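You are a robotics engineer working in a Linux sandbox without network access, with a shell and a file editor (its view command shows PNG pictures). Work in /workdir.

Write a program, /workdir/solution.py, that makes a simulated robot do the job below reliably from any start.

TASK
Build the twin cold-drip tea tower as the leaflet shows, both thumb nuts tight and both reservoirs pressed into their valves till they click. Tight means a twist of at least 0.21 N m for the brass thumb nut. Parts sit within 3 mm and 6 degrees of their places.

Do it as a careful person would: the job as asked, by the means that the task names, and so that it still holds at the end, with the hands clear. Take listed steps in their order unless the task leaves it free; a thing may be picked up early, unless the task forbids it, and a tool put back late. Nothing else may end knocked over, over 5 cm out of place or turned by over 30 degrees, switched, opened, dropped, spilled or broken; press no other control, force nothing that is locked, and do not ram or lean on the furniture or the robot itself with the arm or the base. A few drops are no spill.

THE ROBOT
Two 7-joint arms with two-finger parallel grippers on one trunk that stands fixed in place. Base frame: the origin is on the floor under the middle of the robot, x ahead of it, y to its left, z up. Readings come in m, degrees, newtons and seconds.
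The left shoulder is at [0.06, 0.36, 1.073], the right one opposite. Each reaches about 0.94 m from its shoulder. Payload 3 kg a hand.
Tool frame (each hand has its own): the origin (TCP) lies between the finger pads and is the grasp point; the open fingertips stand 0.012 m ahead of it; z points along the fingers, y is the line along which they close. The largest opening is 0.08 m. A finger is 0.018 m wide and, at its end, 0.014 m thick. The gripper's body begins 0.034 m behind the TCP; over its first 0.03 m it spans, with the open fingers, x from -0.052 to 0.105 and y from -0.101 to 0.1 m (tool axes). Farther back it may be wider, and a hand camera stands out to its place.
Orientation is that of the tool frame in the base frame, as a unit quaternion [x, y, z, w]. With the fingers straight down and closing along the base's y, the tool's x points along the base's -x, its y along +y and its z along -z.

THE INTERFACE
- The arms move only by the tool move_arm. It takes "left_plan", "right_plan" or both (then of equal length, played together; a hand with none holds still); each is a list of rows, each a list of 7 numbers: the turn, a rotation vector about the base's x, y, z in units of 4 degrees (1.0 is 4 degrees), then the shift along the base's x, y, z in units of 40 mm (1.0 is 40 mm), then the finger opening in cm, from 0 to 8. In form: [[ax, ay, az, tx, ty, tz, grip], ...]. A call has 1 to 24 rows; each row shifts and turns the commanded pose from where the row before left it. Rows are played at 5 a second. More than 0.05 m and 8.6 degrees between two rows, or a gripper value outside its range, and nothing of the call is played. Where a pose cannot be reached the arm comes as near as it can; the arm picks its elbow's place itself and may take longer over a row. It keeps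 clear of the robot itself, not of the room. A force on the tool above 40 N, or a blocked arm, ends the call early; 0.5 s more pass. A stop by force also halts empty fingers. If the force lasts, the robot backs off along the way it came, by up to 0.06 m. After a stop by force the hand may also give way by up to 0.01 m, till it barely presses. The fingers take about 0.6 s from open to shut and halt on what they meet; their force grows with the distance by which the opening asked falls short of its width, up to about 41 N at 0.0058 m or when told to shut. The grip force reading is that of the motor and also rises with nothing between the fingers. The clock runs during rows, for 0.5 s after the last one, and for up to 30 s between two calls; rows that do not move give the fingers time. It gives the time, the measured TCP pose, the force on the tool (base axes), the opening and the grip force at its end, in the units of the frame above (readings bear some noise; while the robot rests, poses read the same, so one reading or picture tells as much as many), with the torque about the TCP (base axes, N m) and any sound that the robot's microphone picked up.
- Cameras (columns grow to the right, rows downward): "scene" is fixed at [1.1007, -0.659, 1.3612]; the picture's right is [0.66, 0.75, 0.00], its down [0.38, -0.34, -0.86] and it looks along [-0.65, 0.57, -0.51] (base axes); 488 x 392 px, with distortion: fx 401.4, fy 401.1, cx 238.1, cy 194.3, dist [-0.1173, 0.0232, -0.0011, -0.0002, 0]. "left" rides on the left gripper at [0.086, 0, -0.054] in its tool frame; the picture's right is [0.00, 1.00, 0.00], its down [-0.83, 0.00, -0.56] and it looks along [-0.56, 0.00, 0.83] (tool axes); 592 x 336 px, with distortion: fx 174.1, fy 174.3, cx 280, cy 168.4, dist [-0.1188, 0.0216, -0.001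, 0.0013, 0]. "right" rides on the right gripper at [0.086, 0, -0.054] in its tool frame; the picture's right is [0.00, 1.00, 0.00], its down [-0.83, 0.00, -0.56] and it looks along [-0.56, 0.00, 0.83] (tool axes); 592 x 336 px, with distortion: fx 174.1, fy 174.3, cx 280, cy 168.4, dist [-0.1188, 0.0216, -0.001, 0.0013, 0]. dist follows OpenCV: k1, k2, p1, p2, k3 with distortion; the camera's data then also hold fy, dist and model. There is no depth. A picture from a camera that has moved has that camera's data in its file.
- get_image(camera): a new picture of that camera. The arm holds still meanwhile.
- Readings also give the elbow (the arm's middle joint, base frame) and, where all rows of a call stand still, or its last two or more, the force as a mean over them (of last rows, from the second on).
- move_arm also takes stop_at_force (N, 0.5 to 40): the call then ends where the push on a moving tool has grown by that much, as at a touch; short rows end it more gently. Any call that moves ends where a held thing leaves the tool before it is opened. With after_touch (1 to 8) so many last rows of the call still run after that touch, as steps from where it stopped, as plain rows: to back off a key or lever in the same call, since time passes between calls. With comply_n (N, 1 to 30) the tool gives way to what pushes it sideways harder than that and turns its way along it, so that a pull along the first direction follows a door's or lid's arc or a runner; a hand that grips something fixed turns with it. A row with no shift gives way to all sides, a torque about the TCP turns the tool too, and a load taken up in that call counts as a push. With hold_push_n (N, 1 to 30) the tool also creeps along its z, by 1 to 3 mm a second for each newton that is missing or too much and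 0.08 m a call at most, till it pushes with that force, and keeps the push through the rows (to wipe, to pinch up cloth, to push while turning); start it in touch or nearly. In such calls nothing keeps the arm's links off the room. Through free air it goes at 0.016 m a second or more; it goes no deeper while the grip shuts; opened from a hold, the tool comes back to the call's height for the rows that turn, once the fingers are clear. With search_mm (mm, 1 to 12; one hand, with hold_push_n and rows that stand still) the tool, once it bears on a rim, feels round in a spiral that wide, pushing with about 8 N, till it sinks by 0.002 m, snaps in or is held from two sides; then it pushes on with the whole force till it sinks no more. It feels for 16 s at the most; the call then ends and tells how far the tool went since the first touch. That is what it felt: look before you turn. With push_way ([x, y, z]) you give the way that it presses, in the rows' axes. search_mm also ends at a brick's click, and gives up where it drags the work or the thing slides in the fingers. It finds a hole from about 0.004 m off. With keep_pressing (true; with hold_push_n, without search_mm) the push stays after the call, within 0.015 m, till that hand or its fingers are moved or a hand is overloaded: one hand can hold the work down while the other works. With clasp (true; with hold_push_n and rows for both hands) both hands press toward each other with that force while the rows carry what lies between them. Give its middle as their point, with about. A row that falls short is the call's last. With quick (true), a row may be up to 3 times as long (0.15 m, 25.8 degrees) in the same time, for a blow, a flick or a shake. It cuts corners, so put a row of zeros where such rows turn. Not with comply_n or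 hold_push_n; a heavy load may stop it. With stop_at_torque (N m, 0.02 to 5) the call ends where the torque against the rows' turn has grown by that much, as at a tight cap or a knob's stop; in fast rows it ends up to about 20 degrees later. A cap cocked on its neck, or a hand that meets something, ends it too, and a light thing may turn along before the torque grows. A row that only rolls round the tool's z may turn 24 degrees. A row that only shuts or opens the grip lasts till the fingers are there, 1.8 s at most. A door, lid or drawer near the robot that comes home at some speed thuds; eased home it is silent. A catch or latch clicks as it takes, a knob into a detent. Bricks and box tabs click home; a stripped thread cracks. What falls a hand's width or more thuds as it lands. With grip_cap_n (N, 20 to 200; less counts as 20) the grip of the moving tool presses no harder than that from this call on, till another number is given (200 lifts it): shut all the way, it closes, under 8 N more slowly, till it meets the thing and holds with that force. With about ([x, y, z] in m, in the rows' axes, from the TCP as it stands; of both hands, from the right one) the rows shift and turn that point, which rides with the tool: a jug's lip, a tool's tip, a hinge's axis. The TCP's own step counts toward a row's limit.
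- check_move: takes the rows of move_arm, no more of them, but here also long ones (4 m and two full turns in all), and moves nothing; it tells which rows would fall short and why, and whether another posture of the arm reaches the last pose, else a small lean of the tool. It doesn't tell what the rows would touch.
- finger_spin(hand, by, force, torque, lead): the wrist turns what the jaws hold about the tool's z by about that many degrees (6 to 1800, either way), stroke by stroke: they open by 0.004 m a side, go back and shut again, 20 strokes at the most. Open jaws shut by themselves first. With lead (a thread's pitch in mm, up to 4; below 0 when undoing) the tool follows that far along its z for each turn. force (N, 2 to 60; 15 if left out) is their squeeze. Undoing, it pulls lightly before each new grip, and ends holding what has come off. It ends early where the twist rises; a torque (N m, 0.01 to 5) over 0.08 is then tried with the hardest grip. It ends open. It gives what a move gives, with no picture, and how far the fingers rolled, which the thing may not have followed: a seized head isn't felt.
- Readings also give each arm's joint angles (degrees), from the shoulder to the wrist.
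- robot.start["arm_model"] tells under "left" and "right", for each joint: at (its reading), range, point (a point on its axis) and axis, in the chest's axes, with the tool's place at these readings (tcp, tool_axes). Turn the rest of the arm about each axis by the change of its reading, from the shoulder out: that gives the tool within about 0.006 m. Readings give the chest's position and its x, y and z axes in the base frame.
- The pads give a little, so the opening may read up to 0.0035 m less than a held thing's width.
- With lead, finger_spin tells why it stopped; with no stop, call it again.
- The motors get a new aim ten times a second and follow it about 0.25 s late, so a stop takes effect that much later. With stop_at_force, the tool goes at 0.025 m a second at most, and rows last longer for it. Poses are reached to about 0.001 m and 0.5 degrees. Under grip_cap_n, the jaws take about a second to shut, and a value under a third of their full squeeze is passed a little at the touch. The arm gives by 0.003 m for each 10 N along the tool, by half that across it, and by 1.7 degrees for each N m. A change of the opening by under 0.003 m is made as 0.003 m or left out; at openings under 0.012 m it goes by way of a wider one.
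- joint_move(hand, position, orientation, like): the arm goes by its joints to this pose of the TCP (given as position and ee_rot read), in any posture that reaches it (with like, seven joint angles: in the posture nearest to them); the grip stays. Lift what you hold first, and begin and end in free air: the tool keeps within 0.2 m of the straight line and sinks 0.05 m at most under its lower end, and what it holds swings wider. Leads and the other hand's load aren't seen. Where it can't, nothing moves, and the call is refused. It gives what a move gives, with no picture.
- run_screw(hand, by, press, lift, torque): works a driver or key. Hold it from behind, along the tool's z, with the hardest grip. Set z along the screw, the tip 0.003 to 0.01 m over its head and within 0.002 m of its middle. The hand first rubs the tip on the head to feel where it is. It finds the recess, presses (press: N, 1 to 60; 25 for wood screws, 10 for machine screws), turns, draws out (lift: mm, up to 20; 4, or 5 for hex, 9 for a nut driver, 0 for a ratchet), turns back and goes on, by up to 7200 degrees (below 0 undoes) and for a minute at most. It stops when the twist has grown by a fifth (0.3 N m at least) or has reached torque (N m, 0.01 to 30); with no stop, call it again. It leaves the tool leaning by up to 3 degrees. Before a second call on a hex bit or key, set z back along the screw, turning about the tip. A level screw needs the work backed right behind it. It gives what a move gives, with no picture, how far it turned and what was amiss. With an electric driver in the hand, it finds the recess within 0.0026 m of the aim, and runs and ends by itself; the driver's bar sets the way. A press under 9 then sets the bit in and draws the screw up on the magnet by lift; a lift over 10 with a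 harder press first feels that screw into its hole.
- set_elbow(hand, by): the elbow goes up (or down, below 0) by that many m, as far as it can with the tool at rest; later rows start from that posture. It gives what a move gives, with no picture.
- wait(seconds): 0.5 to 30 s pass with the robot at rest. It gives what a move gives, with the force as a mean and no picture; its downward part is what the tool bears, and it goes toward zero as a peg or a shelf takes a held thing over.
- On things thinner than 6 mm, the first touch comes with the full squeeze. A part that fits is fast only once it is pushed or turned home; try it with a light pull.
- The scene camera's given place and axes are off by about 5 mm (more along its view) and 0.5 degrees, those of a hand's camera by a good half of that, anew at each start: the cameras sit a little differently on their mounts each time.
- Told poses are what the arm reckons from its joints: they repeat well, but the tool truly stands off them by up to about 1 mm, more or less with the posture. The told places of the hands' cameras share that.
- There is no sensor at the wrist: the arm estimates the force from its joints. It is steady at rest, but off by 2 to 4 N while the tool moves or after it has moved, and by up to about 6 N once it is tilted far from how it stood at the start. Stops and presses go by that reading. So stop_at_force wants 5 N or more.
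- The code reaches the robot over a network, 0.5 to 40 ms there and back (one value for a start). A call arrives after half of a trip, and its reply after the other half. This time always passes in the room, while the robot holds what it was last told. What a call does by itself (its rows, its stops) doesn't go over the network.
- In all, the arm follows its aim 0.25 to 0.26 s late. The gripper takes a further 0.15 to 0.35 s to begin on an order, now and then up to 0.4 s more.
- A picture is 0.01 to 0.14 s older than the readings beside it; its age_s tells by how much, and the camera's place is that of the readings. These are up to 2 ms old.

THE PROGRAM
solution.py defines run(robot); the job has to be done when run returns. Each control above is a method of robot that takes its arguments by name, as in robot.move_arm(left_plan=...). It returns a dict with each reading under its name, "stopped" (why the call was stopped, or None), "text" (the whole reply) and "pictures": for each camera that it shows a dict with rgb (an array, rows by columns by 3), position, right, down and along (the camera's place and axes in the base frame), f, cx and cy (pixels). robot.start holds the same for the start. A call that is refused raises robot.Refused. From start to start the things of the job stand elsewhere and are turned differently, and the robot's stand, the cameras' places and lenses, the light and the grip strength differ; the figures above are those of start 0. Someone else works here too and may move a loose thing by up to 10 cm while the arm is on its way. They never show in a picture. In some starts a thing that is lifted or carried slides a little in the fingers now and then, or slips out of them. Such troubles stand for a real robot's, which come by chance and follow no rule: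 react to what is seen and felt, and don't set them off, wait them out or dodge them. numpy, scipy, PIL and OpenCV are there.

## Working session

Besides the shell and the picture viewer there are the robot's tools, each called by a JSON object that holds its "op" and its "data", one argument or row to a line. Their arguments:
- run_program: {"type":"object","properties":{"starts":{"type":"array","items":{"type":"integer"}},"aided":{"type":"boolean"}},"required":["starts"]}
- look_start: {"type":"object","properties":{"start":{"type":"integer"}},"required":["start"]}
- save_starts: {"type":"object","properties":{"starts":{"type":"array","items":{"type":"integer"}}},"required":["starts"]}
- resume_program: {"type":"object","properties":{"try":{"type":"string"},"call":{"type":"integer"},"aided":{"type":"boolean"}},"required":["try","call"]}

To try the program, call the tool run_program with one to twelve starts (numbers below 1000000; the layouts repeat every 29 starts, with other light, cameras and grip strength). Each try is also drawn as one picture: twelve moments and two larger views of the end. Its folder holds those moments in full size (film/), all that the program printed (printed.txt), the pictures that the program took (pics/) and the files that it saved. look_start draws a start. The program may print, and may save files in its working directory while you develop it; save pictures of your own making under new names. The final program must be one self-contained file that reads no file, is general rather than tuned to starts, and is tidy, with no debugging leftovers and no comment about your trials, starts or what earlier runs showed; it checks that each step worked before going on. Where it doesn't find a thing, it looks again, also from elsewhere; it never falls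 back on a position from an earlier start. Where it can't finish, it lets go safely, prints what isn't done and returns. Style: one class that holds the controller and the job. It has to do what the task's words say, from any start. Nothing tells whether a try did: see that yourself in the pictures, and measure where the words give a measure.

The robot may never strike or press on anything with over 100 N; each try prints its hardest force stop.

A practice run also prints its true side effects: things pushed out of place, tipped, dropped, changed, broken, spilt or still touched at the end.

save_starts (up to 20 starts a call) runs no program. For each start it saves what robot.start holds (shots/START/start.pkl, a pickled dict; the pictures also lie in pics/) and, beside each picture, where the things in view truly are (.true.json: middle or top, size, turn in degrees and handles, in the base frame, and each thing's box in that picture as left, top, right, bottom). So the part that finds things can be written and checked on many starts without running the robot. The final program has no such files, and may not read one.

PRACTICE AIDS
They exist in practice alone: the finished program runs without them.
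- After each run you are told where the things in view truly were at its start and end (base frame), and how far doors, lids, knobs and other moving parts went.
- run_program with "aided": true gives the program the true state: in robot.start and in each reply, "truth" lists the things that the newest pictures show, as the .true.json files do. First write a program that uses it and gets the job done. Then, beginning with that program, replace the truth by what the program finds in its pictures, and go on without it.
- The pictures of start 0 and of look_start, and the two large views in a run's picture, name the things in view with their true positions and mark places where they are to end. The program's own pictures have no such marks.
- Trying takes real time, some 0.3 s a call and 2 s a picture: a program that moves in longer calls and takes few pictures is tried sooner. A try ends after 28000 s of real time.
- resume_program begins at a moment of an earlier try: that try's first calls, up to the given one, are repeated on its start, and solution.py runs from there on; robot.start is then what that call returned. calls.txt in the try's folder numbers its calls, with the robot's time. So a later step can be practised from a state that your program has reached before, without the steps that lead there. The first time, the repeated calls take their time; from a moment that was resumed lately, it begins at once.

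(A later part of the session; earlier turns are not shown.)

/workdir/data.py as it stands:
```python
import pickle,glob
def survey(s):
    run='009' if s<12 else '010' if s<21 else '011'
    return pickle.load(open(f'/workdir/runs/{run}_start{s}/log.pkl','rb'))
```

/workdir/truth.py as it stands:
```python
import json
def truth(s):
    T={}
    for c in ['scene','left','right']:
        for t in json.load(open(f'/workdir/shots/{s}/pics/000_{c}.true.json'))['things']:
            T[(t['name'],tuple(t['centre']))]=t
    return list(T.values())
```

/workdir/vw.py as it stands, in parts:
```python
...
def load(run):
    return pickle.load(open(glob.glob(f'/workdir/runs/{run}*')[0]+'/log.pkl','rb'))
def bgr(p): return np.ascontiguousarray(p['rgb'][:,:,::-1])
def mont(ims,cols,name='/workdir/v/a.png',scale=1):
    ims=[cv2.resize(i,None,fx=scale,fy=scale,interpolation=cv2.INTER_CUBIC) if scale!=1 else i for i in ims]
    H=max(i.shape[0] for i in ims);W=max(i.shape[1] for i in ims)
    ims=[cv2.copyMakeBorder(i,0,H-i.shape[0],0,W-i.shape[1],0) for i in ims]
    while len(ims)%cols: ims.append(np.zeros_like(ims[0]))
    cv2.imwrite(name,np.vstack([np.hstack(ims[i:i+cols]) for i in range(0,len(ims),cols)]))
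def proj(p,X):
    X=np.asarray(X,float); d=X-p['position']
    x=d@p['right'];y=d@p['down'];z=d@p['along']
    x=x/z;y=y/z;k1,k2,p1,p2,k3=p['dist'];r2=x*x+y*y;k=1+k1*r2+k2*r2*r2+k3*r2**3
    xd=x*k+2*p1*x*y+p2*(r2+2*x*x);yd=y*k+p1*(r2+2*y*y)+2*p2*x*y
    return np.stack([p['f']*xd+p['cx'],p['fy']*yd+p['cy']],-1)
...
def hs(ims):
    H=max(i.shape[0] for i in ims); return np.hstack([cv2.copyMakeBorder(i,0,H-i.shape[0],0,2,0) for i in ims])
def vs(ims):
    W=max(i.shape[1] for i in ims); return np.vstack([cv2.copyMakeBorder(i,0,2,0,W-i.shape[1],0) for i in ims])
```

View /workdir/v/a.png

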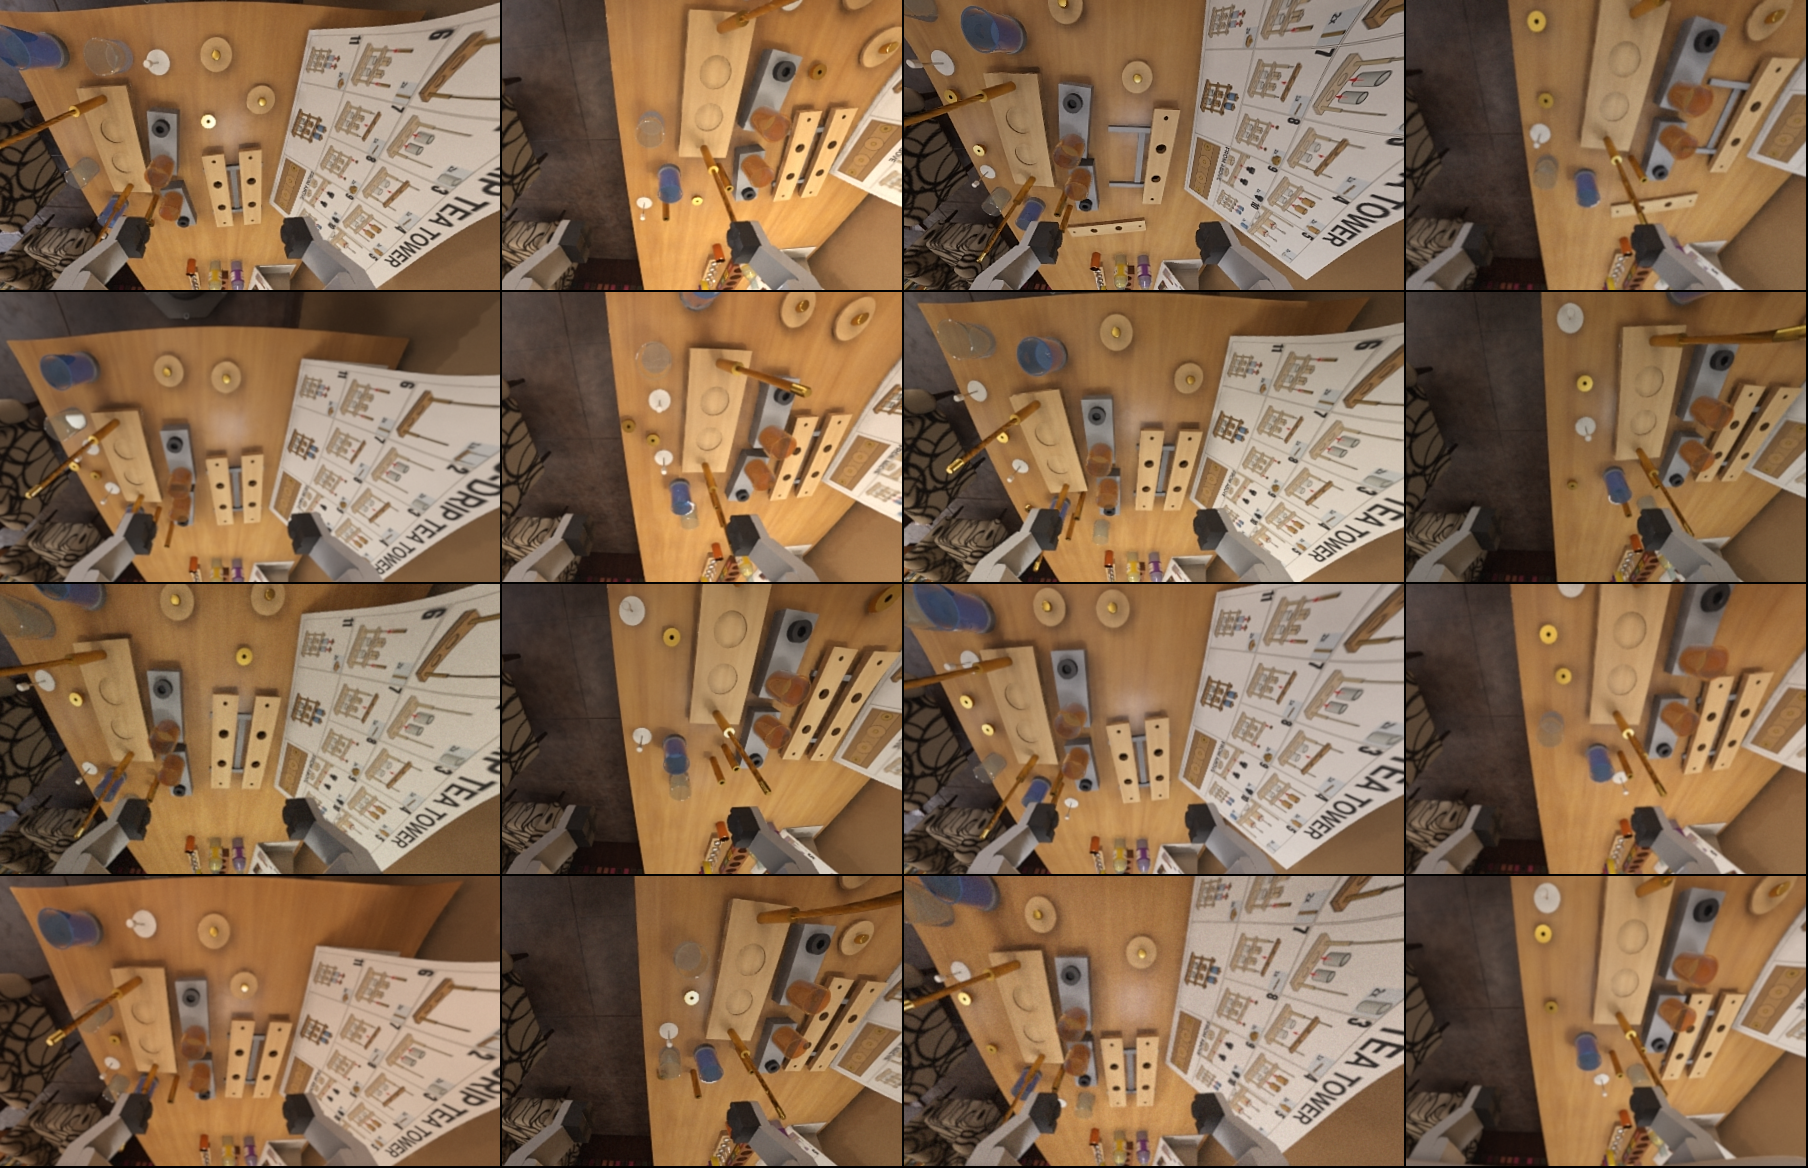

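```bash
cd /workdir; cat > t_col.py <<'E'
from vw import *
from data import *
from truth import truth
np.set_printoptions(precision=2,suppress=True,linewidth=200)
def feat(p):
    I=np.log(cv2.GaussianBlur(p['rgb'].astype(np.float32),(0,0),0.6)+8)
    F=np.dstack([I[...,1],I[...,0]-I[...,1],I[...,2]-I[...,1]])
    g=np.mgrid[0.27:0.95:0.01,-0.26:0.33:0.01].reshape(2,-1).T
    uv=proj(p,np.c_[g,np.full(len(g),0.74)]); ok=vis(p,np.c_[g,np.full(len(g),0.74)],uv)
    S=F[uv[ok,1].astype(int),uv[ok,0].astype(int)]
    t=np.median(S,0)
    for i in range(3):
        k=np.abs((S-t)/[0.4,0.08,0.12]).max(1)<1; t=np.median(S[k],0)
    return F-t,t
def vis(p,X,uv):
    d=X-p['position'];z=d@p['along'];r=np.hypot(d@p['right'],d@p['down'])/np.maximum(z,1e-6)
    du=np.abs(uv[...,0]-p['cx'])
    return (z>0)&(r<1.9)&(uv[...,0]>3)&(uv[...,0]<588)&(uv[...,1]>3)&(uv[...,1]<285)&~((uv[...,1]>208)&(du>55)&(du<112+(uv[...,1]-208)*0.9))
spec={'glass beaker':[(0.775,0,.018)],'amber brew glass':[(0.81,0,.016)],'white filter':[(0.743,.008,.017)],'brass spacer':[(0.79,0,.003),(0.82,0,.003)],'black drip valve':[(0.792,0,.012),(0.777,.028,.028)],'wooden lid':[(0.754,.015,.024),(0.765,0,.003),(0.74,.04,.05)],'brass thumb nut':[(0.757,.008,.011)],'tower shelf':[(0.767,0,.012)],'tower base':[(0.766,0,.04)]}
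if __name__=='__main__':
  A={};TT=[]
  for s in range(29):
    L=[l['pic'] for l in survey(s) if l['tag']=='sur']
    for p in L:
        F,t=feat(p);TT.append(t)
        for th in truth(s):
            for z,r0,r1 in spec.get(th['name'],[]):
                a=np.arange(12)*np.pi/6
                X=np.vstack([np.c_[th['centre'][0]+r*np.cos(a),th['centre'][1]+r*np.sin(a),z+0*a] for r in (r0,r1)])
                uv=proj(p,X)
                if vis(p,X,uv).all() and np.linalg.norm(X[0,:2]-p['position'][:2])<0.3:
                    A.setdefault((th['name'],z),[]).append(np.median(F[np.round(uv[:,1]).astype(int),np.round(uv[:,0]).astype(int)],0))
  print('table',np.percentile(TT,[1,50,99],axis=0))
  for k,v in A.items():
    print(k,len(v),*[np.percentile(np.array(v)[:,i],[5,25,50,75,95]) for i in range(3)])
  p=[l['pic'] for l in survey(12) if l['tag']=='sur']
  ims=[]
  for q in (p[2],p[5]):
    F,t=feat(q); ims.append(hs([np.clip(128+F[:290,100:500,i]*k,0,255).astype(np.uint8) for i,k in enumerate((120,500,250))]))
  cv2.imwrite('v/a.png',cv2.resize(vs(ims),None,fx=1.5,fy=1.5))
E
python t_col.py
```

```text
table [[ 4.67  0.18 -0.54]
 [ 4.9   0.29 -0.47]
 [ 5.17  0.36 -0.36]]
('tower shelf', 0.767) 178 [-0.06  0.17  0.26  0.32  0.38] [-0.12 -0.11 -0.1  -0.08 -0.04] [0.07 0.11 0.14 0.15 0.17]
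('amber brew glass', 0.81) 300 [-0.58 -0.39 -0.3  -0.24  0.27] [-0.18  0.01  0.06  0.1   0.18] [-0.16 -0.12 -0.09 -0.06  0.33]
('black drip valve', 0.792) 266 [-1.44 -1.25 -1.1  -0.95 -0.64] [-0.28 -0.25 -0.23 -0.21 -0.15] [0.36 0.4  0.43 0.44 0.47]
('black drip valve', 0.777) 229 [-0.21 -0.1   0.04  0.09  0.13] [-0.26 -0.25 -0.24 -0.22 -0.2 ] [0.36 0.4  0.42 0.43 0.45]
('wooden lid', 0.754) 135 [0.01 0.08 0.12 0.16 0.2 ] [-0.08 -0.07 -0.07 -0.05 -0.04] [0.07 0.08 0.09 0.1  0.12]
('wooden lid', 0.765) 153 [-0.38 -0.13  0.12  0.33  0.65] [-0.26 -0.1  -0.05  0.    0.07] [-0.45 -0.36 -0.26 -0.08  0.27]
('wooden lid', 0.74) 114 [-0.17 -0.12 -0.07 -0.04  0.06] [-0.04  0.01  0.02  0.03  0.04] [-0.04 -0.    0.01  0.03  0.14]
('tower base', 0.766) 140 [0.04 0.12 0.17 0.25 0.28] [-0.1  -0.09 -0.08 -0.06 -0.05] [0.06 0.09 0.11 0.14 0.16]
('glass beaker', 0.775) 130 [-0.21 -0.15 -0.11 -0.06  0.05] [-0.18 -0.12 -0.11 -0.09 -0.08] [0.17 0.22 0.25 0.26 0.3 ]
('white filter', 0.743) 157 [0.26 0.33 0.37 0.4  0.46] [-0.25 -0.24 -0.23 -0.23 -0.22] [0.36 0.38 0.39 0.4  0.41]
('brass thumb nut', 0.757) 89 [-0.2  -0.08  0.09  0.22  0.58] [-0.22 -0.08 -0.05 -0.03  0.01] [-0.34 -0.31 -0.27 -0.23  0.11]
('brass spacer', 0.79) 243 [-0.78 -0.67 -0.61 -0.54 -0.41] [0.16 0.22 0.25 0.28 0.3 ] [-0.82 -0.7  -0.6  -0.5  -0.36]
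('brass spacer', 0.82) 243 [-0.76 -0.51 -0.37 -0.05  0.32] [-0.21 -0.05  0.04  0.12  0.2 ] [-0.67 -0.46 -0.33 -0.2   0.26]
```

```bash
cd /workdir; cat > t_leaf.py <<'E'
from t_col import *
from scipy.optimize import minimize
def paper(p):
    F,t=feat(p); return cv2.GaussianBlur(((F[...,0]>-0.15)&(F[...,2]>0.27)&(F[...,1]<-0.12)).astype(np.float32),(0,0),1.5)
def pts(x,off):
    cx,cy,yaw,lean,w,h=x
    u=np.array([np.cos(yaw),np.sin(yaw),0]);v=np.array([-np.sin(yaw)*np.sin(lean),np.cos(yaw)*np.sin(lean),np.cos(lean)])
    t=np.linspace(0.03,0.97,30);o=np.array([cx,cy,0.74])
    a=np.r_[(t-.5)*w,(t-.5)*w,0*t-w/2-off,0*t+w/2+off];b=np.r_[0*t-off,0*t+h+off,t*h,t*h]
    return o+a[:,None]*u+b[:,None]*v
for s in range(29):
    P=[l['pic'] for l in survey(s) if l['tag']=='sur'];M=[paper(p) for p in P]
    def cost(x,d):
        c=0
        for p,m in zip(P,M):
            A,B=pts(x,-d),pts(x,d);a,b=proj(p,A),proj(p,B);ok=vis(p,A,a)&vis(p,B,b)
            g=lambda q:cv2.remap(m,q[None,:,0].astype(np.float32),q[None,:,1].astype(np.float32),cv2.INTER_LINEAR)[0]
            c-=((g(a)-g(b))*ok).sum()
        return c
    sh=[t for t in truth(s) if t['name']=='tower shelf'];far=max(sh,key=lambda t:t['centre'][1])
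    best=None
    for x0 in(0.6,0.68):
        x=np.array([x0,far['centre'][1]+0.07,0,0.4,0.42,0.3])
        for d in(0.03,0.012,0.004):
            r=minimize(cost,x,args=(d,),method='Nelder-Mead',options=dict(initial_simplex=x+np.vstack([np.zeros(6),np.diag([1,1,5,5,1,1])*d]),xatol=5e-4,fatol=0.1));x=r.x
        if best is None or r.fun<best.fun: best=r
    x=best.x
    n=np.array([-np.sin(x[2]),np.cos(x[2])])
    print(s,np.round(x*[1000,1000,57.3,57.3,1000,1000]),round(best.fun),'far shelf',far['centre'][:2],far.get('turn'),'gap',round(1000*(x[:2]-far['centre'][:2])@n),flush=True)
E
timeout 550 python t_leaf.py; python -c "
import json,numpy as np
print(np.array([json.load(open(f'/workdir/shots/{s}/pics/000_scene.json'))['position'] for s in range(29)]).round(2).T)"
```

```text
0 [552. 297.  -3.  30. 424. 311.] -265 far shelf [0.555, 0.232] None gap 65
1 [600. 308.  -4.  63. 225. 315.] -158 far shelf [0.612, 0.252] None gap 55
2 [564. 317.   0.  29. 224. 306.] -259 far shelf [0.549, 0.249] None gap 68
3 [585. 323.   0.  28. 424. 281.] -243 far shelf [0.672, 0.267] None gap 56
4 [670. 317.   0.  45. 389. 329.] -115 far shelf [0.645, 0.26] None gap 57
5 [584. 309.   4.  29. 375. 293.] -173 far shelf [0.67, 0.232] None gap 83
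6 [559. 319.  -2.  28. 224. 306.] -262 far shelf [0.531, 0.25] None gap 70
7 [620. 320.  -3.  45. 226. 336.] -189 far shelf [0.576, 0.253] None gap 69
8 [495. 317.  -1.  48. 409. 303.] -169 far shelf [0.59, 0.239] None gap 77
9 [687. 332.  -0.  29. 406. 307.] -64 far shelf [0.661, 0.243] None gap 89
10 [591. 420.   1.  29. 424. 303.] -241 far shelf [0.65, 0.364] None gap 57
11 [617. 310.   1.  29. 423. 276.] -250 far shelf [0.649, 0.25] None gap 60
12 [527. 316.  -2.  28. 423. 229.] -300 far shelf [0.682, 0.25] None gap 61
13 [625. 323.   0.  30. 362. 307.] -137 far shelf [0.583, 0.247] None gap 76
14 [535. 309.   2.  48. 407. 294.] -117 far shelf [0.617, 0.243] None gap 69
15 [581. 325.   5.  56. 236. 332.] -200 far shelf [0.59, 0.238] None gap 87
16 [588. 321.   0.  29. 424. 305.] -331 far shelf [0.714, 0.25] None gap 72
17 [533. 302.   0.  29. 423. 268.] -316 far shelf [0.66, 0.23] None gap 73
18 [546. 362.   1.  29. 424. 304.] -273 far shelf [0.656, 0.304] None gap 59
19 [573. 319.   0.  29. 423. 277.] -310 far shelf [0.678, 0.242] None gap 78
20 [550. 312.   0.  67. 249. 376.] -187 far shelf [0.624, 0.259] None gap 53
21 [618. 318.   2.  44. 261. 329.] -181 far shelf [0.6, 0.256] None gap 61
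22 [577. 311.  -0.  67. 229. 374.] -225 far shelf [0.568, 0.235] None gap 76
23 [546. 310.   3.  30. 421. 300.] -345 far shelf [0.572, 0.237] None gap 75
24 [594. 320.  -1.  55. 225. 369.] -235 far shelf [0.641, 0.251] None gap 68
25 [591. 368.   0.  54. 226. 372.] -232 far shelf [0.568, 0.305] None gap 63
26 [593. 352.   0.  29. 424. 278.] -249 far shelf [0.673, 0.294] None gap 58
27 [594. 313.  -1.  52. 251. 351.] -245 far shelf [0.636, 0.25] None gap 62
28 [565. 276.   0.  59. 223. 381.] -240 far shelf [0.71, 0.222] None gap 54
[[ 1.1   1.43  1.18  1.37  1.42  1.27  1.34 -0.14  1.29  1.55  1.37  1.27
   1.04  1.27  1.11  1.28  1.07  1.09  1.61  1.1   1.15  1.54  1.11  1.4
   1.2   1.19  1.11  1.2   1.22]
 [-0.66 -0.54 -0.37 -0.77 -0.44 -0.24 -0.75 -0.17 -0.68 -0.5  -0.06 -0.41
  -0.49 -0.33 -0.4  -0.23 -0.37 -0.4  -0.25 -0.51 -0.2  -0.26 -0.38 -0.22
  -0.24 -0.16 -0.32 -0.36 -0.5 ]
 [ 1.36  1.63  1.55  1.64  1.71  1.47  1.69  1.45  1.73  1.52  1.45  1.35
   1.56  1.97  1.51  1.46  1.65  1.57  1.67  1.49  1.64  1.73  1.6   1.82
   1.51  1.58  1.54  1.51  1.43]]/workdir/t_leaf.py:17: RuntimeWarning: overflow encountered in cast
  g=lambda q:cv2.remap(m,q[None,:,0].astype(np.float32),q[None,:,1].astype(np.float32),cv2.INTER_LINEAR)[0]
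```

```bash
cd /workdir; python -c "
from vw import *
L=load('006')
print([(i,l['tag'],l['cam']) for i,l in enumerate(L)])
S=[l for l in L if l['tag'].endswith('held') or l['tag'].endswith('pre')]
mont([bgr(l['pic'])[20:300,130:430] for l in S[:8]],4,'v/a.png',1.6)
print([l['tag'] for l in S])
"
```

```text
[(0, 'hand', 'right'), (1, 'hand', 'right'), (2, 'hand', 'right'), (3, 'hand', 'right'), (4, 'hand', 'right'), (5, 'fing', 'left'), (6, 'fing', 'left'), (7, 'fing', 'left'), (8, 'fing', 'left'), (9, 'lid pre', 'left'), (10, 'lid grasp', 'left'), (11, 'lid held', 'left'), (12, 'lid side', 'right'), (13, 'lid under', 'right'), (14, 'lid back', 'left'), (15, 'brew pre', 'left'), (16, 'brew grasp', 'left'), (17, 'brew held', 'left'), (18, 'brew side', 'right'), (19, 'brew under', 'right'), (20, 'brew back', 'left'), (21, 'res pre', 'left'), (22, 'res grasp', 'left'), (23, 'res held', 'left'), (24, 'res side', 'right'), (25, 'res under', 'right'), (26, 'res back', 'left'), (27, 'valve pre', 'left'), (28, 'valve grasp', 'left'), (29, 'valve held', 'left'), (30, 'valve side', 'right'), (31, 'valve under', 'right'), (32, 'valve back', 'left')]
['lid pre', 'lid held', 'brew pre', 'brew held', 'res pre', 'res held', 'valve pre', 'valve held']
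```

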